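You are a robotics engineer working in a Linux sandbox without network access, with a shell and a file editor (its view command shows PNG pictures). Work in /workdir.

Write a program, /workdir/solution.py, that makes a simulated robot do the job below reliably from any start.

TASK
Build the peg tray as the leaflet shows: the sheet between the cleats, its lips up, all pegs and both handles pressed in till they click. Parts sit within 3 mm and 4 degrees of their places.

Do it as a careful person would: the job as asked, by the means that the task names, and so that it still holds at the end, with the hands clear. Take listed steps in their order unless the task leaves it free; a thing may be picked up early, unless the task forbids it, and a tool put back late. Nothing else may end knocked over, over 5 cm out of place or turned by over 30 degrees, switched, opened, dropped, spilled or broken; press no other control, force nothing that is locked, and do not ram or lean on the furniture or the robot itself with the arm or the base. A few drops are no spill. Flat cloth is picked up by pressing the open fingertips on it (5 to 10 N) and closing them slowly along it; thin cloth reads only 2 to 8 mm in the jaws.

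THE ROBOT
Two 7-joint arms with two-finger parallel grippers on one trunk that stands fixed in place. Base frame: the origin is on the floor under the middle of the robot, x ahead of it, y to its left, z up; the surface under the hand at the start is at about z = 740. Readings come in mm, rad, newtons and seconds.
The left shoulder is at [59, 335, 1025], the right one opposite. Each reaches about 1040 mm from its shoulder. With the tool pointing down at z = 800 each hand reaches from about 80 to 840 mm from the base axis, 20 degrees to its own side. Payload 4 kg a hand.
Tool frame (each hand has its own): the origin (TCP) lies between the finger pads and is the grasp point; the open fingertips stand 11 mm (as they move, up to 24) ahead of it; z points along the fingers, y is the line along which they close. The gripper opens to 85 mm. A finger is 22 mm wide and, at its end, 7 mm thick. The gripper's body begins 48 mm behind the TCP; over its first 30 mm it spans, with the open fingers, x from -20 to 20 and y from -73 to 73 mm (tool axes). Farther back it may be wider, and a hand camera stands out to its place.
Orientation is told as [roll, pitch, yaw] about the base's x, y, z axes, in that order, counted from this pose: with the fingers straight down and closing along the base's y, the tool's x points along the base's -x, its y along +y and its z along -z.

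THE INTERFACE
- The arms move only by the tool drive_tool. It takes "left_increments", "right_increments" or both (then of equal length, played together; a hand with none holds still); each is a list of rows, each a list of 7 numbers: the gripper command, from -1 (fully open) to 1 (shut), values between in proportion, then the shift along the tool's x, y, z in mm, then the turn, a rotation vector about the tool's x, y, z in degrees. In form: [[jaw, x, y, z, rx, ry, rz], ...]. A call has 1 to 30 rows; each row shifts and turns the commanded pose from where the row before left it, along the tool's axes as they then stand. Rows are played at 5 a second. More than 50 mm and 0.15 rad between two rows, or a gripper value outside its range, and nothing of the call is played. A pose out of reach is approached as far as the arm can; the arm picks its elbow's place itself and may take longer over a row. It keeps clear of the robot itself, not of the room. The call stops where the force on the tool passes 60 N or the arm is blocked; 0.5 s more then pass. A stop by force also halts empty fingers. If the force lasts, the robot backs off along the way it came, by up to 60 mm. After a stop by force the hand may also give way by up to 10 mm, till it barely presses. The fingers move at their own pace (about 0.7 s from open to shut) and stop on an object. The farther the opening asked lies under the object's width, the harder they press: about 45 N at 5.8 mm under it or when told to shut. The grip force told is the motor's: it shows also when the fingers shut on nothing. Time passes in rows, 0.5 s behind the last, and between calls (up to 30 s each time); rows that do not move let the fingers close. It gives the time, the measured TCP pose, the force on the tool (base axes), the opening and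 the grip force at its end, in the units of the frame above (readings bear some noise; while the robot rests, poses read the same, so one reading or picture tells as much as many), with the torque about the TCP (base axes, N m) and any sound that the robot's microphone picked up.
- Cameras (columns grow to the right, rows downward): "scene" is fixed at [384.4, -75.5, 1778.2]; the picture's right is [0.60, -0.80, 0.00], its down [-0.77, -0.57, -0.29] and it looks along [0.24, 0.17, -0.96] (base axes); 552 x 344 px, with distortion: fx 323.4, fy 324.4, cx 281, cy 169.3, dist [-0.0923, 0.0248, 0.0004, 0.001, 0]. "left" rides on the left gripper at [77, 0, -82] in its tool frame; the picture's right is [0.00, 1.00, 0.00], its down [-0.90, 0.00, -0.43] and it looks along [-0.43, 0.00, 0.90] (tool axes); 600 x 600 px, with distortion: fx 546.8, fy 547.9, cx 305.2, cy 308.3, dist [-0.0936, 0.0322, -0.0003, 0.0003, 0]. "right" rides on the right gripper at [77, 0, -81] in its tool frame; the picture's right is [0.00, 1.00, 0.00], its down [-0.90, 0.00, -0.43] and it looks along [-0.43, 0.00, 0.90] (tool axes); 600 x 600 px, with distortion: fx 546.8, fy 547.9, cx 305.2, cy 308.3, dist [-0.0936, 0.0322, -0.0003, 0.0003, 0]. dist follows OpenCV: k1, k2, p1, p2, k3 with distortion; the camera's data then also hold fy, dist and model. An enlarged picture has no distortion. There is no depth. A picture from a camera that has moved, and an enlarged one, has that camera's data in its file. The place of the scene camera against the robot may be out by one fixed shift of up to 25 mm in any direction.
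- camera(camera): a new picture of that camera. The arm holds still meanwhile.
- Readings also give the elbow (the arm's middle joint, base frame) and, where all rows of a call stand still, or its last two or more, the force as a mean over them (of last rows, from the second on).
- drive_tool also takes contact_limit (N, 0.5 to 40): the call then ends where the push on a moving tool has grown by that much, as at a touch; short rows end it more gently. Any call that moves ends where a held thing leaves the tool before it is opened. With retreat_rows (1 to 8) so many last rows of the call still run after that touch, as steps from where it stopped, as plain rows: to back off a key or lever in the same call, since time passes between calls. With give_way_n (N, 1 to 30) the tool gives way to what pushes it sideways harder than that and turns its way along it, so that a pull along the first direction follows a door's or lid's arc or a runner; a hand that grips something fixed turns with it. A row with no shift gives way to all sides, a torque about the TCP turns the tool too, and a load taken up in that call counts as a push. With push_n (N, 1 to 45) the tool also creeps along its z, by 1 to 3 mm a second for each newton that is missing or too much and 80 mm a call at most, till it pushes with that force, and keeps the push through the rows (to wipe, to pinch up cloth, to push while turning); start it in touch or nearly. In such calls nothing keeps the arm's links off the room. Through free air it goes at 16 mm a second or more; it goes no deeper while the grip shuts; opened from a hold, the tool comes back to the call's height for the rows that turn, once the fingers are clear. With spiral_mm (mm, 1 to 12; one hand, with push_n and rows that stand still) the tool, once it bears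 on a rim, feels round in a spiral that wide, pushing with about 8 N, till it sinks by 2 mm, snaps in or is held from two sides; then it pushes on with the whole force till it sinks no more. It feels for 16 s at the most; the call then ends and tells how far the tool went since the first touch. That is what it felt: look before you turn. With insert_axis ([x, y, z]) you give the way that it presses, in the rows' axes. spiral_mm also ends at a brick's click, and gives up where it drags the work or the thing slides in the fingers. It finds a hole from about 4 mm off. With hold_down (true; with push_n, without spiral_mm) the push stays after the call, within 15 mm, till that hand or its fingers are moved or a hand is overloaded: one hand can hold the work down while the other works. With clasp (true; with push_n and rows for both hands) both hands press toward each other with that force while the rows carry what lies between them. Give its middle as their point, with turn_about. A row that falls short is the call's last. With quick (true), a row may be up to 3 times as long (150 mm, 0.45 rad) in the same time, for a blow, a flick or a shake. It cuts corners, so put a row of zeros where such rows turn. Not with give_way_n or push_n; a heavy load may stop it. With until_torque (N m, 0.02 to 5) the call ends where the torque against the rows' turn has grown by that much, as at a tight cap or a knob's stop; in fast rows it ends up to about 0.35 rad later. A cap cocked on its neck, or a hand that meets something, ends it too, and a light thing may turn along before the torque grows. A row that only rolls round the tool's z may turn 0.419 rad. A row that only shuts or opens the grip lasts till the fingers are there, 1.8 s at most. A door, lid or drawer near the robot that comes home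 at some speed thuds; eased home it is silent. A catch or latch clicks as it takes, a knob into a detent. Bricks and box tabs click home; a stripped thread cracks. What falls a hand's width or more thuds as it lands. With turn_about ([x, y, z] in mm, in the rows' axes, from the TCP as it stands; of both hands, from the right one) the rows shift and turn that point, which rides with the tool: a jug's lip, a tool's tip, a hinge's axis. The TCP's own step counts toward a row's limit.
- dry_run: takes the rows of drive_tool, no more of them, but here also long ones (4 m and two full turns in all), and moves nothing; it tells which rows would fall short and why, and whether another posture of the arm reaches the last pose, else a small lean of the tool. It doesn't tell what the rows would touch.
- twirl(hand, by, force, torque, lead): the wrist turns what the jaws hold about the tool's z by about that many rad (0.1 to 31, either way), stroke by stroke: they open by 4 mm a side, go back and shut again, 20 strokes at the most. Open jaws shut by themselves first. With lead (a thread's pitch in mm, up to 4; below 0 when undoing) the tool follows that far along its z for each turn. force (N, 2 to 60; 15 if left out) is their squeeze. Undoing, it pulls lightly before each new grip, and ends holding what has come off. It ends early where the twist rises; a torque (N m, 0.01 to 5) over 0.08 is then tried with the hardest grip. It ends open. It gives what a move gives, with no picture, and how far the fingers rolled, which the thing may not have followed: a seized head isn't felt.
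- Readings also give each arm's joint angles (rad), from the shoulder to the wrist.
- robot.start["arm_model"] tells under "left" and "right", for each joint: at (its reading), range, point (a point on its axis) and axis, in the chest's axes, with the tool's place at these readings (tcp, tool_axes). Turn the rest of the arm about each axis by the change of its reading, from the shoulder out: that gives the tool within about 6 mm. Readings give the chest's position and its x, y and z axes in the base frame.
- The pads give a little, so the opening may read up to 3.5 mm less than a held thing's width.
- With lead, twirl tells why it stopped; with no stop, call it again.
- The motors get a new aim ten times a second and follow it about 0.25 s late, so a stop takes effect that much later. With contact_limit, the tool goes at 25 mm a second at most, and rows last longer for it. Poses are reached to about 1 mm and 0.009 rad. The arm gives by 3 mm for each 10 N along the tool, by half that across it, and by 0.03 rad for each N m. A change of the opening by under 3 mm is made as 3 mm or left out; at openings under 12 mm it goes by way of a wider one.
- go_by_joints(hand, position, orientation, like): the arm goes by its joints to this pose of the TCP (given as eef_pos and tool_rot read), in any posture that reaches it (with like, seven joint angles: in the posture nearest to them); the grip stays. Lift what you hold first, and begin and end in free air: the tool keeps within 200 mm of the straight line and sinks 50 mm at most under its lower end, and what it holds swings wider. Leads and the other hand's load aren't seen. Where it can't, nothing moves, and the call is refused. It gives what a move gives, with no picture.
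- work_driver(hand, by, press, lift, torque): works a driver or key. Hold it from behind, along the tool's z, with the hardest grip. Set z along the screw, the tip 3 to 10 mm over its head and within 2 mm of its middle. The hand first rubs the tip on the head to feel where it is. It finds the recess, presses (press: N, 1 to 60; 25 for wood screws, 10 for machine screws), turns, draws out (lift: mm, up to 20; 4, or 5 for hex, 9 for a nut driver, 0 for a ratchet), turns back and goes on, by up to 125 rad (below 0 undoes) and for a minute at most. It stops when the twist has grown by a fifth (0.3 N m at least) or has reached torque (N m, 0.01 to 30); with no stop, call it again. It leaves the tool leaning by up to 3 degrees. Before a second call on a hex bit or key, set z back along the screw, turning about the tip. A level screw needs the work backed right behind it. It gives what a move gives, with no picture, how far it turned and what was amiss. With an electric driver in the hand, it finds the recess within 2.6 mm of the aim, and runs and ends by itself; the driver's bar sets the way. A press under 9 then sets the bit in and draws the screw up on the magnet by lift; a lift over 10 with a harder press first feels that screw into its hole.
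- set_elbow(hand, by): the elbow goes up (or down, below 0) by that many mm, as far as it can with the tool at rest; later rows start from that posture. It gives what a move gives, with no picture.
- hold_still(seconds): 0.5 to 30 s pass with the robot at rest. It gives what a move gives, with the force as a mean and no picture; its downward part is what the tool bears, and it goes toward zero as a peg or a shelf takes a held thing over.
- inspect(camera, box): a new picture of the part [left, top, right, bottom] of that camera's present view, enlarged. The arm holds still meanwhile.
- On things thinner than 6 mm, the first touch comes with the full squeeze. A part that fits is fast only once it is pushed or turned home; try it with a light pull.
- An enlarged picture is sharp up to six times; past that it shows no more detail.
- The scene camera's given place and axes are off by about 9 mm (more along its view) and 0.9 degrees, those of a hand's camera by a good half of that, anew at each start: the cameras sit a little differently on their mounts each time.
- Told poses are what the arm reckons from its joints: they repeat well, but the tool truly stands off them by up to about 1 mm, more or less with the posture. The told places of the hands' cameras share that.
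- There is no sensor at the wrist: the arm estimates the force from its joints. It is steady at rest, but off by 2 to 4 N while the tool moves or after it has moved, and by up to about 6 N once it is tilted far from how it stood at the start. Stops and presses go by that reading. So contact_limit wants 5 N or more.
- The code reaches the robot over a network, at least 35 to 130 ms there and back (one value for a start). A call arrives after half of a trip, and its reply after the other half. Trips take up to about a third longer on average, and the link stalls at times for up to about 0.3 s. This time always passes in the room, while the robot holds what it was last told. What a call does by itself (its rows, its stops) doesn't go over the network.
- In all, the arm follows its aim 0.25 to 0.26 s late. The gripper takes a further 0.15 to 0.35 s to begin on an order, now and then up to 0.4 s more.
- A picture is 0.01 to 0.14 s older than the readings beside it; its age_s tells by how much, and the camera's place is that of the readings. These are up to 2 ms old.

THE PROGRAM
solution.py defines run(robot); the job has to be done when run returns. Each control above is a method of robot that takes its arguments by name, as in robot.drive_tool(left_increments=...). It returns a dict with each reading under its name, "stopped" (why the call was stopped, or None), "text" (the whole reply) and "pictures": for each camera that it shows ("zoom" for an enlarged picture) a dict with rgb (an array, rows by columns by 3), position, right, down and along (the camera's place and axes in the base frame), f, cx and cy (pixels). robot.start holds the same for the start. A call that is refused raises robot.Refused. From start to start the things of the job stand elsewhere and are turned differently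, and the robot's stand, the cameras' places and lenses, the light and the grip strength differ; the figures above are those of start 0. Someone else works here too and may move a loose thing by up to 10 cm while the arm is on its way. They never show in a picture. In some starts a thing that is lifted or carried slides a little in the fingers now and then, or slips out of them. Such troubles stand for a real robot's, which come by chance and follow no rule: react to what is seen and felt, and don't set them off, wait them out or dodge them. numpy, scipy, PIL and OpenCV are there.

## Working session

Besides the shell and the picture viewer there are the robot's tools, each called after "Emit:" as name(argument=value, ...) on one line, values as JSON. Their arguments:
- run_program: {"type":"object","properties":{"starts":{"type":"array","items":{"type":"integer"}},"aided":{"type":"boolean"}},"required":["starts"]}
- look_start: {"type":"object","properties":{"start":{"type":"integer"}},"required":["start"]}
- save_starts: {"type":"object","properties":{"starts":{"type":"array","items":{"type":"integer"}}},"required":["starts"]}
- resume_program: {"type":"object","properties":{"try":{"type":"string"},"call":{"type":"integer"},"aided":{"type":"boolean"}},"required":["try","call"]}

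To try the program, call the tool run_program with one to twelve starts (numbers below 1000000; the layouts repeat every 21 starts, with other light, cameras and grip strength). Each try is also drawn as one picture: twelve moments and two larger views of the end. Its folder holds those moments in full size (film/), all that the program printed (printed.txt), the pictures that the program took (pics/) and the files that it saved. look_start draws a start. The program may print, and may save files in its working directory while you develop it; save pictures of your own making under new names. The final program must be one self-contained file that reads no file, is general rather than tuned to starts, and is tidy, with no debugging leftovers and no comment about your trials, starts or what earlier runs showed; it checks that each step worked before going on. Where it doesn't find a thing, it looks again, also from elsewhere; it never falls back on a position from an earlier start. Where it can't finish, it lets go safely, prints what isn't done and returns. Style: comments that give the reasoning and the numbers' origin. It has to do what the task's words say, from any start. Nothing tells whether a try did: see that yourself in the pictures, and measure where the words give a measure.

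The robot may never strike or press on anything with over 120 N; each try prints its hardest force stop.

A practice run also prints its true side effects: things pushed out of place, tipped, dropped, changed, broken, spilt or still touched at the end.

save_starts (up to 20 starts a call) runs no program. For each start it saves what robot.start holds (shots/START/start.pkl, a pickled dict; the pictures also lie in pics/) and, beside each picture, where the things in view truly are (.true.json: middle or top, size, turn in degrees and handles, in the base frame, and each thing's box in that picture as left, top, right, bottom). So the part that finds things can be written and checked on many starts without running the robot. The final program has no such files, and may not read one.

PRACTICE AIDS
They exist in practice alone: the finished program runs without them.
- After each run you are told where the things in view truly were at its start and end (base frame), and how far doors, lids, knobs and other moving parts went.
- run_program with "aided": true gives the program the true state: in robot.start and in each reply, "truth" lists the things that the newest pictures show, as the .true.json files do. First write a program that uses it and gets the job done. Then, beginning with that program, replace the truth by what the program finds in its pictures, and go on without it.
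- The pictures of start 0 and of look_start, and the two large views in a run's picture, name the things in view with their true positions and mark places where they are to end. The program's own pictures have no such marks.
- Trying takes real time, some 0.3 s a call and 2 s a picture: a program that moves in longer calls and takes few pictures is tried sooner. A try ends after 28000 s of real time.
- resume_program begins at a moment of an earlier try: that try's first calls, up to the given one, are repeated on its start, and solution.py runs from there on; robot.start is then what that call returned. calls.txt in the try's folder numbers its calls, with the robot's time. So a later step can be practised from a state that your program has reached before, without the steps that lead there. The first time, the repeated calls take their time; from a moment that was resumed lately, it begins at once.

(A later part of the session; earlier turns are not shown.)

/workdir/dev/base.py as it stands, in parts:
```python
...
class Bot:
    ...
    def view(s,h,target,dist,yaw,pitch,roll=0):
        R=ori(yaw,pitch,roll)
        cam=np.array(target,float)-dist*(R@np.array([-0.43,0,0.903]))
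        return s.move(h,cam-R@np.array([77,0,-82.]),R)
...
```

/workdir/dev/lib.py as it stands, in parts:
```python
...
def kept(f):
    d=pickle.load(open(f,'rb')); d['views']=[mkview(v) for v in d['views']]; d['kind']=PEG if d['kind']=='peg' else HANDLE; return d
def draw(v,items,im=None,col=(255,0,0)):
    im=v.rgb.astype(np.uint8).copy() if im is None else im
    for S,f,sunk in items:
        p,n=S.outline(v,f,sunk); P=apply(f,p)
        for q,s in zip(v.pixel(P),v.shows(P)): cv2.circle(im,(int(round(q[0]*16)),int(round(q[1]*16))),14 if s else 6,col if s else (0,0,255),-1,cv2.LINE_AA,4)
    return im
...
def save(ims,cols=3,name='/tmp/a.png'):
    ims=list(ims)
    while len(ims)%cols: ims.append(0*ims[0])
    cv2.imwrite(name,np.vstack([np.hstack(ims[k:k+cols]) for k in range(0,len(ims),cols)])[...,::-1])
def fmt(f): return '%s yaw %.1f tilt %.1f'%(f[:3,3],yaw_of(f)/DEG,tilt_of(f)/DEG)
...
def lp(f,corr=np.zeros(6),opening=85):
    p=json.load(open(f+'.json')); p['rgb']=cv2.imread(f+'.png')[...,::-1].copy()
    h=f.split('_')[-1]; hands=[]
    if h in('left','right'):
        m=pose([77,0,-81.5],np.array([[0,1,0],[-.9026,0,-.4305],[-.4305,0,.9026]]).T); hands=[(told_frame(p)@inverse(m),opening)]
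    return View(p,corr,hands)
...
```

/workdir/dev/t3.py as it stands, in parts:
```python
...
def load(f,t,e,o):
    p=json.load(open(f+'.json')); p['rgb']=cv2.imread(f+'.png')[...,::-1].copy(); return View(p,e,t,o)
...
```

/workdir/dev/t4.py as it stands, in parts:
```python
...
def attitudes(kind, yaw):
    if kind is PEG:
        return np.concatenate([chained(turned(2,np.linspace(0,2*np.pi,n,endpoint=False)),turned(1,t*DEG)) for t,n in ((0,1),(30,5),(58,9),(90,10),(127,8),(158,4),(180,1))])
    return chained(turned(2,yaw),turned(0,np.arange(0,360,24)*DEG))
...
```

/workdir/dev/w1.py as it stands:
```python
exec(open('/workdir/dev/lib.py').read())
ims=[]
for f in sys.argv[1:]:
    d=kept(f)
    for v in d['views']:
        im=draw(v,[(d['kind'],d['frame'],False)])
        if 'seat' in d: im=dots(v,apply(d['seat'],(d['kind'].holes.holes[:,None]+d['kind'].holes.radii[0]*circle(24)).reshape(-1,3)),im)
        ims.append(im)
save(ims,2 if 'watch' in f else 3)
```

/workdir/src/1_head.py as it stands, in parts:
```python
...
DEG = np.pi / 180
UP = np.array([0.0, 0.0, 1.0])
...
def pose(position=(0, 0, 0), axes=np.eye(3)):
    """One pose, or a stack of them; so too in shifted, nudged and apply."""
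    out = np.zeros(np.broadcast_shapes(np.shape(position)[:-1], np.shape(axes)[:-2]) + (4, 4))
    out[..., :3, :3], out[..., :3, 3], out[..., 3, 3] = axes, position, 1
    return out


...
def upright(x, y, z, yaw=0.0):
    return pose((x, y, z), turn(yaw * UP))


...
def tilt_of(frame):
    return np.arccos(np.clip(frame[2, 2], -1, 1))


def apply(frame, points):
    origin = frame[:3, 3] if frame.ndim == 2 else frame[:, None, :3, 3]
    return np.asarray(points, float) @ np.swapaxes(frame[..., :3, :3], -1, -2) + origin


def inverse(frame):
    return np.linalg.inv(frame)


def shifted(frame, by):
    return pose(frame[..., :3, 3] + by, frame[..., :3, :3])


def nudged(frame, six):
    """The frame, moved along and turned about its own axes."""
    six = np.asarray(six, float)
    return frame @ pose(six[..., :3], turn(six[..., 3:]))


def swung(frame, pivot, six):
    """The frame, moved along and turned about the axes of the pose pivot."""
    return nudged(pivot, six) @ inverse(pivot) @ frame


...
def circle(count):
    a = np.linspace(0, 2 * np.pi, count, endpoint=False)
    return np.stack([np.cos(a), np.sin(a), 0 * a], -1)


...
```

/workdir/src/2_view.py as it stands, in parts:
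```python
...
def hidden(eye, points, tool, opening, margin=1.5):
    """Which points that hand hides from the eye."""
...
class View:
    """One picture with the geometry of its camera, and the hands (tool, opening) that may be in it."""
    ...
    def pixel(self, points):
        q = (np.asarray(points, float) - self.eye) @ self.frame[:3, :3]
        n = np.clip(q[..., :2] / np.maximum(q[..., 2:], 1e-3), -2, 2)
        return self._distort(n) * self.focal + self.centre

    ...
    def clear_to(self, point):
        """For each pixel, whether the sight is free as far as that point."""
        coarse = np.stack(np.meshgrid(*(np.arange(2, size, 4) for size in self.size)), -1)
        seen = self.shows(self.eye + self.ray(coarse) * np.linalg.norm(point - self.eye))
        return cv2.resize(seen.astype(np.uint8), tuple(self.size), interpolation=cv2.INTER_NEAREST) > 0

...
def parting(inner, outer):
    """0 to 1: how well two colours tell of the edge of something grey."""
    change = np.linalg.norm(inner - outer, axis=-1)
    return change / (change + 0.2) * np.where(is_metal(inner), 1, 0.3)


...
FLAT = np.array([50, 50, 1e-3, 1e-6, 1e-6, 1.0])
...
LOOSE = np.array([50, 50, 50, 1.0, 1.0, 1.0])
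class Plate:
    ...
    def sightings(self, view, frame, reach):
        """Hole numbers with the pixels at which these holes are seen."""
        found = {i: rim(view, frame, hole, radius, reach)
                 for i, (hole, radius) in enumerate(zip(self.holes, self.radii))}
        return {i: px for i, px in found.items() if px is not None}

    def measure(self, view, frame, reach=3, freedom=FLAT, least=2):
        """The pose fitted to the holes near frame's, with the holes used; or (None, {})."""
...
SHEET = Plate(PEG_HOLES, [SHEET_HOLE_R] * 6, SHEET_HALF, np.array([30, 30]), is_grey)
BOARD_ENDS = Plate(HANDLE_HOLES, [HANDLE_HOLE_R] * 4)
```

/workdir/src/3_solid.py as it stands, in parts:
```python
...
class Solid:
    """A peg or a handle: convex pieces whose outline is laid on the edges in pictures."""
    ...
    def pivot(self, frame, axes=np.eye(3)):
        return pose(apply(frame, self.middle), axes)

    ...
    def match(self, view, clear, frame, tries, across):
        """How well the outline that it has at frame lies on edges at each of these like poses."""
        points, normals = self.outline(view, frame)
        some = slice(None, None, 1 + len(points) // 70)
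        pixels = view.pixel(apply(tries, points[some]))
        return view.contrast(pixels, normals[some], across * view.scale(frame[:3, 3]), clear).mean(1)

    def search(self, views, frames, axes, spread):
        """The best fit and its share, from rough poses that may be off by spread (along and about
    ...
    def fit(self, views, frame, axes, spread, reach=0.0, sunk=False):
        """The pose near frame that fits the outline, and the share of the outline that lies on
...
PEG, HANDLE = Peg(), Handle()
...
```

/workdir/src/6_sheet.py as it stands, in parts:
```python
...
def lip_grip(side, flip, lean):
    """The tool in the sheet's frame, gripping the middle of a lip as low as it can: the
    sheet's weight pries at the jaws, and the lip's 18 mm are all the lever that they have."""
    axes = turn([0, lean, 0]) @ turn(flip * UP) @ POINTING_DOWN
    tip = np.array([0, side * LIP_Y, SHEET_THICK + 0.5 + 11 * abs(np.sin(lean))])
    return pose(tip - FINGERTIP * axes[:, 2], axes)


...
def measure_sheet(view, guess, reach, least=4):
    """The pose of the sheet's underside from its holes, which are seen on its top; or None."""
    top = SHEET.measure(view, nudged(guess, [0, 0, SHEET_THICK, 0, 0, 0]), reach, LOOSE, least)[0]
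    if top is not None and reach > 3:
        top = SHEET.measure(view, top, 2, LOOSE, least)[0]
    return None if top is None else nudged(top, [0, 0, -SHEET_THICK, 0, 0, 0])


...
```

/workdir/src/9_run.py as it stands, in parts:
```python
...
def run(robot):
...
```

```bash
cd /workdir; python3 - <<'EOF'
exec(open('/workdir/dev/lib.py').read())
st=pickle.load(open('runs/027_start4/state.pkl','rb'))
board,lm,rm,le,re_=st
v=lp('runs/027_start4/pics/064_right',re_)
b=BOARD_ENDS.measure(v,board,4)[0]; print(fmt(b))
g=b@upright(0,0,12,np.pi)
top=nudged(g,[0,0,2,0,0,0])
s=SHEET.sightings(v,top,12); print(s)
print(v.pixel(apply(top,SHEET.holes)))
m=SHEET.measure(v,top,12,LOOSE,3); print(m)
print(measure_sheet(v,g,12,3))
hold=lip_grip(-1,0,-15*DEG); print(hold[:3,3])
for lean in (15,-15):
    hold=lip_grip(-1,0,lean*DEG); t=g@hold
    print(hold[:3,3],hidden(v.eye,apply(top,SHEET.holes),t,2))
EOF
```

```text
[668.15 127.71 756.  ] yaw 80.6 tilt 0.0
{3: array([351.04, 274.83]), 4: array([359.46, 427.12]), 5: array([445.81, 347.55])}
[[185.79 261.99]
 [273.63 206.9 ]
 [262.99 334.66]
 [352.78 267.79]
 [358.67 424.05]
 [447.94 341.6 ]]
(array([[ -0.15,   0.99,   0.05, 666.31],
       [ -0.99,  -0.15,  -0.01, 127.05],
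       [  0.  ,  -0.05,   1.  , 765.42],
       [  0.  ,   0.  ,   0.  ,   1.  ]]), {3: array([351.04, 274.83]), 4: array([359.46, 427.12]), 5: array([445.81, 347.55])})
[[ -0.15   0.99   0.05 666.42]
 [ -0.99  -0.15  -0.01 127.13]
 [  0.    -0.05   1.   763.07]
 [  0.     0.     0.     1.  ]]
[ -6.08 -94.    28.05]
[  6.08 -94.    28.05] [ True  True  True  True False False]
[ -6.08 -94.    28.05] [ True  True False False False False]
```

```bash
cd /workdir; cat > dev/w2.py <<'EOF'
exec(open('/workdir/dev/lib.py').read())
for f in sys.argv[1:]:
    d=kept(f); kind,views,seat=d['kind'],d['views'],d['seat']
    held=shifted(seat,(14+kind.pin_long)*UP)
    t=time.time(); found,share=kind.search(views,[held],held[:3,:3],kind.slide); t=time.time()-t
    g,s2=kind.fit(views,held,held[:3,:3],kind.slide,2)
    masks=[v.clear_to(apply(held,kind.middle)) for v in views]
    sc=lambda fr:[round(float(kind.match(v,m,fr,fr[None],a)[0]),2) for a in (2.5,1.0) for v,m in zip(views,masks)]
    print(f[-11:],'search',fmt(inverse(seat)@found),'%.2f'%share,sc(found),'%.1fs'%t,'| fit',fmt(inverse(seat)@g),'%.2f'%s2,sc(g))
EOF
python3 dev/w2.py runs/027_start4/watch0*.pkl
```

```text
watch01.pkl search [-0.1  -0.19 27.22] yaw -0.0 tilt 1.0 0.67 [0.45, 0.6, 0.47, 0.63] 0.5s | fit [-0.07 -0.2  27.22] yaw 0.0 tilt 1.0 0.64 [0.45, 0.61, 0.47, 0.64]
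watch02.pkl search [-0.89 -1.31 26.88] yaw -0.0 tilt 1.3 0.56 [0.53, 0.43, 0.57, 0.42] 0.6s | fit [-0.89 -1.3  26.92] yaw 0.0 tilt 0.9 0.54 [0.52, 0.43, 0.58, 0.42]
watch03.pkl search [ 0.37  0.27 26.57] yaw 0.0 tilt 0.4 0.79 [0.43, 0.63, 0.44, 0.63] 0.4s | fit [ 0.37  0.26 26.57] yaw -0.0 tilt 0.4 0.79 [0.43, 0.63, 0.44, 0.63]
watch04.pkl search [-7.52  0.38 27.4 ] yaw 0.0 tilt 2.0 0.48 [0.44, 0.45, 0.42, 0.49] 0.4s | fit [-0.79  0.64 28.02] yaw 0.0 tilt 9.9 0.24 [0.45, 0.38, 0.42, 0.35]
watch05.pkl search [ 0.23 -0.16 27.09] yaw 0.0 tilt 5.5 0.67 [0.44, 0.4, 0.47, 0.41] 0.5s | fit [-0.14 -0.25 27.08] yaw -0.0 tilt 2.7 0.60 [0.44, 0.4, 0.48, 0.41]
watch06.pkl search [-0.32  0.12 27.1 ] yaw -0.0 tilt 0.9 0.81 [0.44, 0.38, 0.47, 0.42] 0.4s | fit [-0.34  0.11 27.09] yaw -0.0 tilt 1.1 0.75 [0.44, 0.38, 0.47, 0.42]
watch07.pkl search [ 1.22  0.41 26.2 ] yaw 0.0 tilt 0.2 0.64 [0.47, 0.62, 0.44, 0.62] 0.5s | fit [ 1.24  0.4  26.21] yaw 0.0 tilt 0.2 0.62 [0.47, 0.61, 0.44, 0.62]
watch08.pkl search [-0.19  0.12 25.  ] yaw -0.6 tilt 0.5 0.71 [0.46, 0.43, 0.42, 0.37] 0.8s | fit [-0.18  0.12 25.  ] yaw -0.6 tilt 0.5 0.71 [0.46, 0.43, 0.42, 0.38]
watch09.pkl search [ 1.65 -0.41 24.98] yaw 0.7 tilt 0.6 0.62 [0.61, 0.42, 0.5, 0.42] 0.9s | fit [ 1.7  -0.33 25.37] yaw 0.4 tilt 0.4 0.71 [0.57, 0.46, 0.49, 0.37]
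```

```bash
cd /workdir; cat dev/t5.py dev/t4.py dev/e7.py; ls -la runs/02[3-6]_*/*.pkl
```

```text
exec(open('dev/lib.py').read())
D=pickle.load(open(sys.argv[1]+'/data.pkl','rb'))
PH=Plate([[0,0,0]],[SHEET_HOLE_R])
rng=np.random.default_rng(1); ims=[]
for tag,kind,plate,spread in (('peg',PEG,PH,np.array([3.5,1,4,.01,.1,0])),('handle',HANDLE,PIN_HOLES,np.array([4,3,4,.15,.08,.04]))):
    S=[d for d in D if d['tag']==tag]
    for a,b in itertools.combinations(S,2):
        if abs(a['dh']-b['dh'])<40: continue
        V=[View(d['pic'],d['err'],[(d['holder'],d['opening'])]) for d in (a,b)]; seat=a['seat']; seats=[plate.measure(v,seat,5,FLAT,len(plate.holes))[0] for v in V]
        if any(s is None for s in seats): print(tag,a['dh'],b['dh'],'no hole'); continue
        V[1].frame=seats[0]@inverse(seats[1])@V[1].frame
        bel=a['holder']@a['grip']; out=[]
        t0=time.time()
        for k in range(4):
            g=swung(bel,kind.pivot(bel,bel[:3,:3]),rng.normal(size=6)*spread*[1,0,1,1,1,1]*(k>0))
            f,sh=kind.search(V,[g],g[:3,:3],spread); r=inverse(seats[0])@f
            out.append('%s t%.1f s%.2f'%(apply(r,[0,0,-12]),tilt_of(r)/DEG,sh))
            if k==0: ims+= [cv2.resize(draw(v,[(kind,f,False)])[150:450,150:450] if kind is PEG else draw(v,[(kind,f,False)]),(300,300),interpolation=cv2.INTER_AREA) for v in V]
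        print(tag,a['dh'],b['dh'],(seats[0]-seat)[:2,3],(seats[1]-seat)[:2,3],'|',' | '.join(out),'%.1fs'%((time.time()-t0)/4))
save(ims[:24],6)
exec(open('dev/lib.py').read())
def attitudes(kind, yaw):
    if kind is PEG:
        return np.concatenate([chained(turned(2,np.linspace(0,2*np.pi,n,endpoint=False)),turned(1,t*DEG)) for t,n in ((0,1),(30,5),(58,9),(90,10),(127,8),(158,4),(180,1))])
    return chained(turned(2,yaw),turned(0,np.arange(0,360,24)*DEG))
ims=[]; which=sys.argv[1]
for s in map(int,sys.argv[2].split(',')):
    D=pickle.load(open(f'runs/024_start{s}/data.pkl','rb'))[3:]
    for k in range(0,len(D),3):
        t=D[k]['point']; kind=PEG if 'peg' in t['name'] else HANDLE
        if which not in t['name']: continue
        V=[View(d['pic'],d['err'],d['tool']) for d in D[k:k+3]]
        t0=time.time()
        if kind is PEG:
            cands=[upright(*(np.array(t['centre'][:2])+[2,-2]),762)]
        else:
            cands=[b for b in bars(V[0],762) if np.linalg.norm(b[:2,3]-t['centre'][:2])<45][:2]
        res=[]
        for c in cands:
            fr=pose(c[:3,3])@attitudes(kind,yaw_of(c))@pose(-kind.middle)
            sp=[4,4,10,.2,.2,.2] if kind is PEG else [7,3,12,.15,.2,.04]
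            res.append(kind.search(V,fr,c[:3,:3],sp,LOOSE))
        if not res: print(s,'no cand',t['centre']); continue
        f,sh=max(res,key=lambda r:r[1])
        c=apply(f,[0,0,3.5 if kind is PEG else 19]); 
        print(s,t['centre'],t['tilt'],'| err',c-t['centre'],'tilt %.0f share %.2f  %.1fs'%(tilt_of(f)/DEG,sh,time.time()-t0),len(cands),'BAD' if np.linalg.norm(c-t['centre'])>2.5 or abs(tilt_of(f)/DEG-t['tilt'])>5 else '')
        p=V[0].pixel(c).astype(int); r=60 if kind is PEG else 150; p=np.clip(p,r,600-r)
        ims.append(cv2.resize(draw(V[0],[(kind,f,False)])[p[1]-r:p[1]+r,p[0]-r:p[0]+r],(240,240) if kind is PEG else (360,360)))
save(ims,6 if which=='peg' else 4,'/tmp/%s.png'%which)

def vantage(arm, point, heading, elevation, distance, roll):
    sight = np.array([np.cos(heading)*np.cos(elevation), np.sin(heading)*np.cos(elevation), -np.sin(elevation)])
    right = np.array([np.sin(heading), -np.cos(heading), 0])
    cam = pose(point - distance*sight, np.c_[right, np.cross(sight, right), sight]) @ turned(2, roll)
    return cam @ inverse(arm.mount)

def swing_twist(arm, tool):
    return wrap(yaw_and_lean(tool[:3, :3])[0] - arm.bearing(arm.wrist(tool)) + np.pi)
Arm.twist = swing_twist

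def shoot(cell, eye, holder, point, width, data, tag, extra):
    robot = cell.robot
    b = eye.bearing(point)
    for dh, el in ((-45, 33), (-20, 33), (0, 25), (20, 33), (45, 33), (45, 22), (70, 33)):
        best = None
        for dist in (300, 360, 420, 480, 540):
            for roll in range(-120, 121, 30):
                t = vantage(eye, point, b + eye.side * -dh * DEG, el * DEG, dist, roll * DEG)
                w = eye.wrist(t)
                if not eye.reaches(t) or min(t[2, 3], w[2] - 40) < 850 or w[0] < 220: continue
                c = abs(eye.twist(t)) + abs(eye.stretch(t) - 560) / 150 + dist / 400
                if best is None or c < best[0]: best = (c, t, dist, roll)
        if best is None: dbg(tag, dh, el, 'none'); continue
        t = best[1]
        poses = eye.path([t], 45)
        r = robot.dry_run(**{eye.name + '_increments': eye.rows(poses[::-1][::max(1, (len(poses) + 29) // 30)][::-1])})
        dbg(tag, dh, el, best[2:], t, 'stretch', eye.stretch(t), 'twist', eye.twist(t) / DEG, {k: v for k, v in r.items() if k not in ('truth',)})
        if 'short' in r['text'] and 'No row' not in r['text'] and 'no row' not in r['text']: continue
        try: eye.go(t)
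        except Setback as e: dbg(e); continue
        show(eye); dbg('   joints', eye.reading('joint angles'))
        v = eye.foresee(eye.tool); half = width / 2 * v.scale(point); c = np.clip(v.pixel(point), half, 599 - half)
        r = robot.inspect(camera=eye.name, box=[int(x) for x in (*(c - half), *(c + half))])
        data.append(dict(tag=tag, dh=dh, el=el, pic=r['pictures']['zoom'], err=eye.mount_error, holder=holder.tool, opening=holder.opening, truth=r['truth'], **extra))

def run(robot):
    import pickle
    robot = Spy(robot); cell = resume(robot); L, R = cell.left, cell.right
    data = []
    global insert
    real = insert
    def spy_insert(arm, grip, seat, pin_long, entered):
        if len(cell.filled) in (2, 3):
            arm.go(shifted(seat, (pin_long + 14) * UP) @ inverse(grip), step=20, grip=grip)
            eye = cell.other(arm); eye.look(); eye.set_jaws(0)
            peg = pin_long == STEM_LONG
            shoot(cell, eye, arm, seat[:3, 3] + (20 if peg else 35) * UP, 100 if peg else 170, data, 'peg' if peg else 'handle', dict(grip=grip, seat=seat, board=cell.board))
            eye.park(); eye.set_jaws(85)
            pickle.dump(data, open('data.pkl', 'wb'))
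        return real(arm, grip, seat, pin_long, entered)
    insert = spy_insert
    for hole in (0, 3, 2): persist(cell, "peg", 2, fit_peg, hole)
    persist(cell, "handle", 2, fit_handle, 1)
-rw-r--r-- 1 agent agent 29220622 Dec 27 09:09 runs/024_start0/data.pkl
-rw-r--r-- 1 agent agent      757 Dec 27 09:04 runs/024_start0/state.pkl
-rw-r--r-- 1 agent agent 29220362 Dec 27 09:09 runs/024_start1/data.pkl
-rw-r--r-- 1 agent agent      757 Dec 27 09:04 runs/024_start1/state.pkl
-rw-r--r-- 1 agent agent 29220483 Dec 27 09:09 runs/024_start10/data.pkl
-rw-r--r-- 1 agent agent      757 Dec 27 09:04 runs/024_start10/state.pkl
-rw-r--r-- 1 agent agent 12985804 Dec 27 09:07 runs/024_start4/data.pkl
-rw-r--r-- 1 agent agent      757 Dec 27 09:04 runs/024_start4/state.pkl
-rw-r--r-- 1 agent agent 25974392 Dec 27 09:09 runs/024_start5/data.pkl
-rw-r--r-- 1 agent agent      757 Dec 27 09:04 runs/024_start5/state.pkl
-rw-r--r-- 1 agent agent 29220223 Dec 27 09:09 runs/024_start6/data.pkl
-rw-r--r-- 1 agent agent      757 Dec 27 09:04 runs/024_start6/state.pkl
-rw-r--r-- 1 agent agent 29219927 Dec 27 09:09 runs/024_start7/data.pkl
-rw-r--r-- 1 agent agent      757 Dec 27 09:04 runs/024_start7/state.pkl
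-rw-r--r-- 1 agent agent 29220622 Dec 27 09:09 runs/024_start8/data.pkl
-rw-r--r-- 1 agent agent      757 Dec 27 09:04 runs/024_start8/state.pkl
-rw-r--r-- 1 agent agent 10821687 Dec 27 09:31 runs/026_start4/data.pkl
```

```bash
cd /workdir; cat > dev/bench.py <<'EOF'
exec(open('/workdir/dev/lib.py').read())
def watch_cases():
    out=[]
    D=pickle.load(open('runs/026_start4/data.pkl','rb'))
    for tag,kind in (('peg',PEG),('handle',HANDLE)):
        S=[d for d in D if d['tag']==tag]
        for a,b in itertools.combinations(S,2):
            if abs(a['dh']-b['dh'])<40: continue
            V=[View(d['pic'],d['err'],[(d['holder'],d['opening'])]) for d in (a,b)]; seat=a['seat']; seats=[kind.holes.measure(v,seat,5,FLAT,len(kind.holes.holes))[0] for v in V]
            if any(s is None for s in seats): continue
            V[1].frame=seats[0]@inverse(seats[1])@V[1].frame
            bel=a['holder']@a['grip']; bel=shifted(bel,(seats[0]-seat)[:3,3])
            out.append((f'26 {a["dh"]} {b["dh"]}',kind,V,bel))
    for f in sorted(glob.glob('runs/0*/watch*.pkl')):
        d=kept(f); kind=d['kind']
        if d['truth'] is None or len(d['views'])<2: continue
        if f.startswith('runs/027'):
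            held=shifted(d['seat'],(14+kind.pin_long)*UP) if 'watch04' not in f else d['frame']
        else: held=d['frame']
        out.append((f[5:],kind,d['views'],held))
    return out
def bench_watch(n=6,scale=1.0):
    rng=np.random.default_rng(1); tot={}
    for name,kind,V,bel in watch_cases():
        ref,sref=kind.fit(V,bel,bel[:3,:3],kind.slide,2); res=[]; t0=time.time()
        for k in range(n):
            g=swung(ref,kind.pivot(ref,ref[:3,:3]),rng.normal(size=6)*kind.slide*scale)
            f,sh=kind.search(V,[g],g[:3,:3],kind.slide)
            e=abs(apply(f,kind.holes.holes-12*UP)-apply(ref,kind.holes.holes-12*UP)).max(); res.append((e,sh))
            tot.setdefault(kind.name,[]).append(e<0.8)
        bad=[r for r in res if r[0]>0.8]
        if bad or '-v' in sys.argv: print(name,kind.name,'ref %.2f'%sref,'bad',' '.join('%.1f/%.2f'%r for r in bad),'%.1fs'%((time.time()-t0)/n))
    print({k:(sum(v),len(v)) for k,v in tot.items()})
def stray_cases():
    for s in (0,1,5,6,7,8,10,4):
        D=pickle.load(open(f'runs/024_start{s}/data.pkl','rb'))[3:]
        for k in range(0,len(D),3):
            t=D[k]['point']; kind=PEG if 'peg' in t['name'] else HANDLE
            yield s,kind,[View(d['pic'],d['err'],[(d['tool'],85)]) for d in D[k:k+3]],t
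def bench_stray(which='peg handle'):
    tot={}; ims=[]
    for s,kind,V,t in stray_cases():
        if kind.name not in which: continue
        t0=time.time(); z=min(t['centre'][2],770)
        hs=[h for _,h in kind.candidates(V[0],z+5) if np.linalg.norm(h[:2,3]-t['centre'][:2])<(12 if kind is PEG else 45)]
        if not hs: print(s,kind.name,'no hint',t['centre']); continue
        hint=hs[0]
        for spread in (kind.astray,0.4*kind.astray):
            f,sh=kind.search(V,hint@kind.attitudes@pose(-kind.middle),hint[:3,:3],spread); hint=kind.pivot(f,hint[:3,:3])
        c=apply(f,[0,0,3.5 if kind is PEG else 19]); bad=np.linalg.norm(c-t['centre'])>2.8 or abs(tilt_of(f)/DEG-t['tilt'])>5
        tot.setdefault(kind.name,[]).append((not bad,sh,time.time()-t0))
        if bad or '-v' in sys.argv:
            print(s,kind.name,t['centre'],t['tilt'],'| err',c-t['centre'],'tilt %.0f share %.2f'%(tilt_of(f)/DEG,sh),'BAD'*bad)
            for v in V:
                p=v.pixel(c).astype(int); r=60 if kind is PEG else 150; p=np.clip(p,r,600-r)
                ims.append(cv2.resize(draw(v,[(kind,f,False)])[p[1]-r:p[1]+r,p[0]-r:p[0]+r],(200,200)))
    for k,v in tot.items():
        v=np.array(v,float); print(k,v[:,0].sum(),len(v),'good shares',np.percentile(v[v[:,0]>0,1],[0,10,50]),'time',v[:,2].mean())
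    if ims: save(ims[:36],6)
if __name__=='__main__':
    if 'w' in sys.argv: bench_watch()
    if 's' in sys.argv: bench_stray()
EOF
(time python3 dev/bench.py w) > /tmp/w.txt 2>&1 & (time python3 dev/bench.py s) > /tmp/s.txt 2>&1; wait; cat /tmp/w.txt /tmp/s.txt
```

```text
26 -45 0 peg ref 0.76 bad 2.2/0.53 0.5s
027_start4/watch01.pkl peg ref 0.64 bad 4.0/0.47 0.5s
027_start4/watch02.pkl peg ref 0.54 bad 5.1/0.51 0.5s
027_start4/watch03.pkl peg ref 0.79 bad 5.0/0.44 0.5s
027_start4/watch05.pkl peg ref 0.60 bad 6.2/0.28 9.6/0.34 18.1/0.32 0.5s
027_start4/watch07.pkl peg ref 0.62 bad 4.1/0.49 4.4/0.43 0.5s
027_start4/watch09.pkl handle ref 0.71 bad 11.7/0.49 1.2s
{'peg': (np.int64(111), 120), 'handle': (np.int64(23), 24)}

real	1m32.233s
user	1m28.725s
sys	0m1.042s
Traceback (most recent call last):
  File "/workdir/dev/bench.py", line 62, in <module>
    if 's' in sys.argv: bench_stray()
                        ~~~~~~~~~~~^^
  File "/workdir/dev/bench.py", line 53, in bench_stray
    print(s,kind.name,t['centre'],t['tilt'],'| err',c-t['centre'],'tilt %.0f share %.2f'%(tilt_of(f)/DEG,sh),'BAD'*bad)
                                                                                                             ~~~~~^~~~
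TypeError: can't multiply sequence by non-int of type 'numpy.bool'

real	0m45.540s
user	0m41.800s
sys	0m0.471s
```

```bash
cd /workdir; sed -i "s/'BAD'\*bad/'BAD'*int(bad)/" dev/bench.py; cat > dev/b2.py <<'EOF'
__name__='x'
exec(open('/workdir/dev/bench.py').read())
W=float(os.environ.get('WE',0.5)); K=float(os.environ.get('K',5)); NF=int(os.environ.get('NF',3)); N=int(os.environ.get('N',400))
def edge_maps(self,across):
    c=self.__dict__.setdefault('cache',{})
    if 'base' not in c:
        s=[np.linalg.norm(self.slopes[...,:3]*x+self.slopes[...,3:]*y,axis=-1) for x,y,_ in circle(16)[:8]]
        r=np.maximum(np.array(s)-np.roll(s,4,0),0); c['base']=(r/(r+K)).astype(np.float32)
    k=2*int(round(0.6*across))+1
    if k not in c: c[k]=np.stack([cv2.blur(cv2.dilate(m,np.ones((k,k))),(k,k)) for m in c['base']],-1)
    return c[k]
def contrast(self, pixels, normals, across, clear):
    idx=lambda p: tuple(np.moveaxis(np.clip(p + 0.5, 0, self.size - 1).astype(int), -1, 0)[::-1])
    inner, outer = (idx(pixels + side * normals) for side in (-across, across))
    o=np.round(np.arctan2(normals[:,1],normals[:,0])/(np.pi/8)).astype(int)%8
    e=edge_maps(self,across)[(*idx(pixels),o)]
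    return np.where(clear[inner] & clear[outer], (1-W)*parting(self.log[inner], self.log[outer])+W*e, float(os.environ.get('U',0.35)))
View.contrast=contrast
def search(self, views, frames, axes, spread):
    chance = np.random.default_rng(0)
    masks = [view.clear_to(apply(frames[0], self.middle)) for view in views]
    runs = [(0, frame, frame, np.zeros(6)) for frame in frames] * max(1, 8 // len(frames))
    for shrink, across in ((1, 2.5), (0.6, 2.0), (0.35, 1.5), (0.2, 1.0), (0.1, 0.7)):
        for k, (_, now, rough, x) in enumerate(runs):
            xs = np.vstack([x, x + shrink * chance.normal(size=(N, 6))])
            tries = swung(rough, self.pivot(rough, axes), xs * spread)
            scores = np.mean([self.match(*seen, now, tries, across) for seen in zip(views, masks)], 0)
            scores -= 0.003 * (xs ** 2).sum(1)      # of two like matches, the nearer one wins
            runs[k] = scores.max(), tries[scores.argmax()], rough, xs[scores.argmax()]
        runs = sorted(runs, key=lambda run: -run[0])[:max(NF, len(runs) // 2)]
    return max((self.fit(views, run[1], axes, spread) for run in runs), key=lambda fit: fit[1])
Solid.search=search
if 'w' in sys.argv: bench_watch()
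if 's' in sys.argv: bench_stray()
EOF
(python3 dev/bench.py s) > /tmp/s.txt 2>&1 & (for c in "0.5 5 3" "1 5 3" "0 5 8" "0.6 5 8"; do set -- $c; echo $c; WE=$1 K=$2 NF=$3 python3 dev/b2.py w; done) > /tmp/w.txt 2>&1 ;  wait; cat /tmp/w.txt /tmp/s.txt
```

```text
Still running in the background as job /tmp/bash_jobs.1000/7d2aaa344310 (pid 5972).
```

```bash
cat /tmp/w.txt /tmp/s.txt; ps aux | grep -c "dev/b"; nproc; uptime
```

```text
0.5 5 3
3
2
 10:41:18 up  5:24,  0 users,  load average: 5.11, 4.90, 3.66
```

```bash
ps aux --sort=-%cpu | head -8 | cut -c1-200; cat /tmp/w.txt /tmp/s.txt; free -m; env | grep -i thread
```

```text
USER       PID %CPU %MEM    VSZ   RSS TTY      STAT START   TIME COMMAND
agent     6040 11.0  0.0   7112  2244 ?        R    10:43   0:05 ps aux --sort=-%cpu
root        52  6.4  0.0      0     0 ?        R    05:17  21:05 [kswapd0]
root         1  0.4  0.3  65772 13480 ?        S<Ll 05:17   1:23 /process_api --firecracker-init --addr 0.0.0.0:2024 --max-ws-buffer-size 32768 --block-local-connections --log-vsock-port 5002 --contro
agent     6042  0.2  0.0   7696   388 ?        S    10:43   0:00 cut -c1-200
0.5 5 3
               total        used        free      shared  buff/cache   available
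Mem:            3984        3908          75          13          39          75
Swap:              0           0           0
```

```bash
pkill -f dev/b2.py; kill -- -$(cat /tmp/bash_jobs.1000/7d2aaa344310/pid) 2>/dev/null; pkill -f dev/b2.py; pkill -f dev/bench.py; sleep 2; cd /workdir; python3 - <<'EOF'
s=open('dev/bench.py').read()
s=s.replace("    out=[]\n","").replace("out.append((f'26 {a[\"dh\"]} {b[\"dh\"]}',kind,V,bel))","yield f'26 {a[\"dh\"]} {b[\"dh\"]}',kind,V,bel").replace("out.append((f[5:],kind,d['views'],held))","yield f[5:],kind,d['views'],held").replace("    return out\n","")
open('dev/bench.py','w').write(s)
EOF
export OMP_NUM_THREADS=1 OPENBLAS_NUM_THREADS=1; (timeout 500 python3 dev/bench.py s) > /tmp/s.txt 2>&1 & (for c in "0.5 5 3" "1 5 3" "0 5 8"; do set -- $c; echo $c; WE=$1 K=$2 NF=$3 timeout 180 python3 dev/b2.py w; done) > /tmp/w.txt 2>&1 ;  wait; cat /tmp/w.txt /tmp/s.txt
```

```text
0.5 5 3
027_start4/watch05.pkl peg ref 0.60 bad 7.7/0.38 17.1/0.32 0.6s
{'peg': (np.int64(118), 120), 'handle': (np.int64(24), 24)}
1 5 3
027_start4/watch05.pkl peg ref 0.60 bad 5.2/0.65 5.1/0.57 0.9s
{'peg': (np.int64(118), 120), 'handle': (np.int64(24), 24)}
0 5 8
1 peg [701.0, 577.0, 757.0] 127 | err [-1.19 -1.65  0.44] tilt 148 share 0.61 BAD
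1 peg [675.0, 248.0, 772.0] 0 | err [-0.64 -0.55  4.03] tilt 180 share 0.74 BAD
peg 42.0 44 good shares [0.61 0.71 0.88] time 3.3174079060554504
handle 14.0 14 good shares [0.35 0.43 0.5 ] time 9.491259012903486
```

```bash
cd /workdir; export OMP_NUM_THREADS=1 OPENBLAS_NUM_THREADS=1; python3 dev/w1.py runs/027_start4/watch05.pkl runs/027_start4/watch09.pkl; cp /tmp/a.png /tmp/b.png; (WE=0.6 K=5 NF=4 timeout 500 python3 dev/b2.py s) > /tmp/s.txt 2>&1 & (for c in "0.7 4 6" "0.6 8 4"; do set -- $c; echo $c; WE=$1 K=$2 NF=$3 timeout 250 python3 dev/b2.py w; done) > /tmp/w.txt 2>&1 ;  wait; cat /tmp/w.txt /tmp/s.txt
```

```text
0.7 4 6
027_start4/watch05.pkl peg ref 0.60 bad 8.1/0.41 17.2/0.32 5.2/0.65 1.3s
{'peg': (np.int64(117), 120), 'handle': (np.int64(24), 24)}
0.6 8 4
027_start4/watch05.pkl peg ref 0.60 bad 5.3/0.66 15.3/0.32 0.8s
{'peg': (np.int64(118), 120), 'handle': (np.int64(24), 24)}
1 peg [675.0, 248.0, 772.0] 0 | err [-0.64 -0.54  4.07] tilt 180 share 0.74 BAD
peg 43.0 44 good shares [0.62 0.69 0.88] time 4.670815066857771
handle 14.0 14 good shares [0.35 0.43 0.5 ] time 10.928132721355983
```

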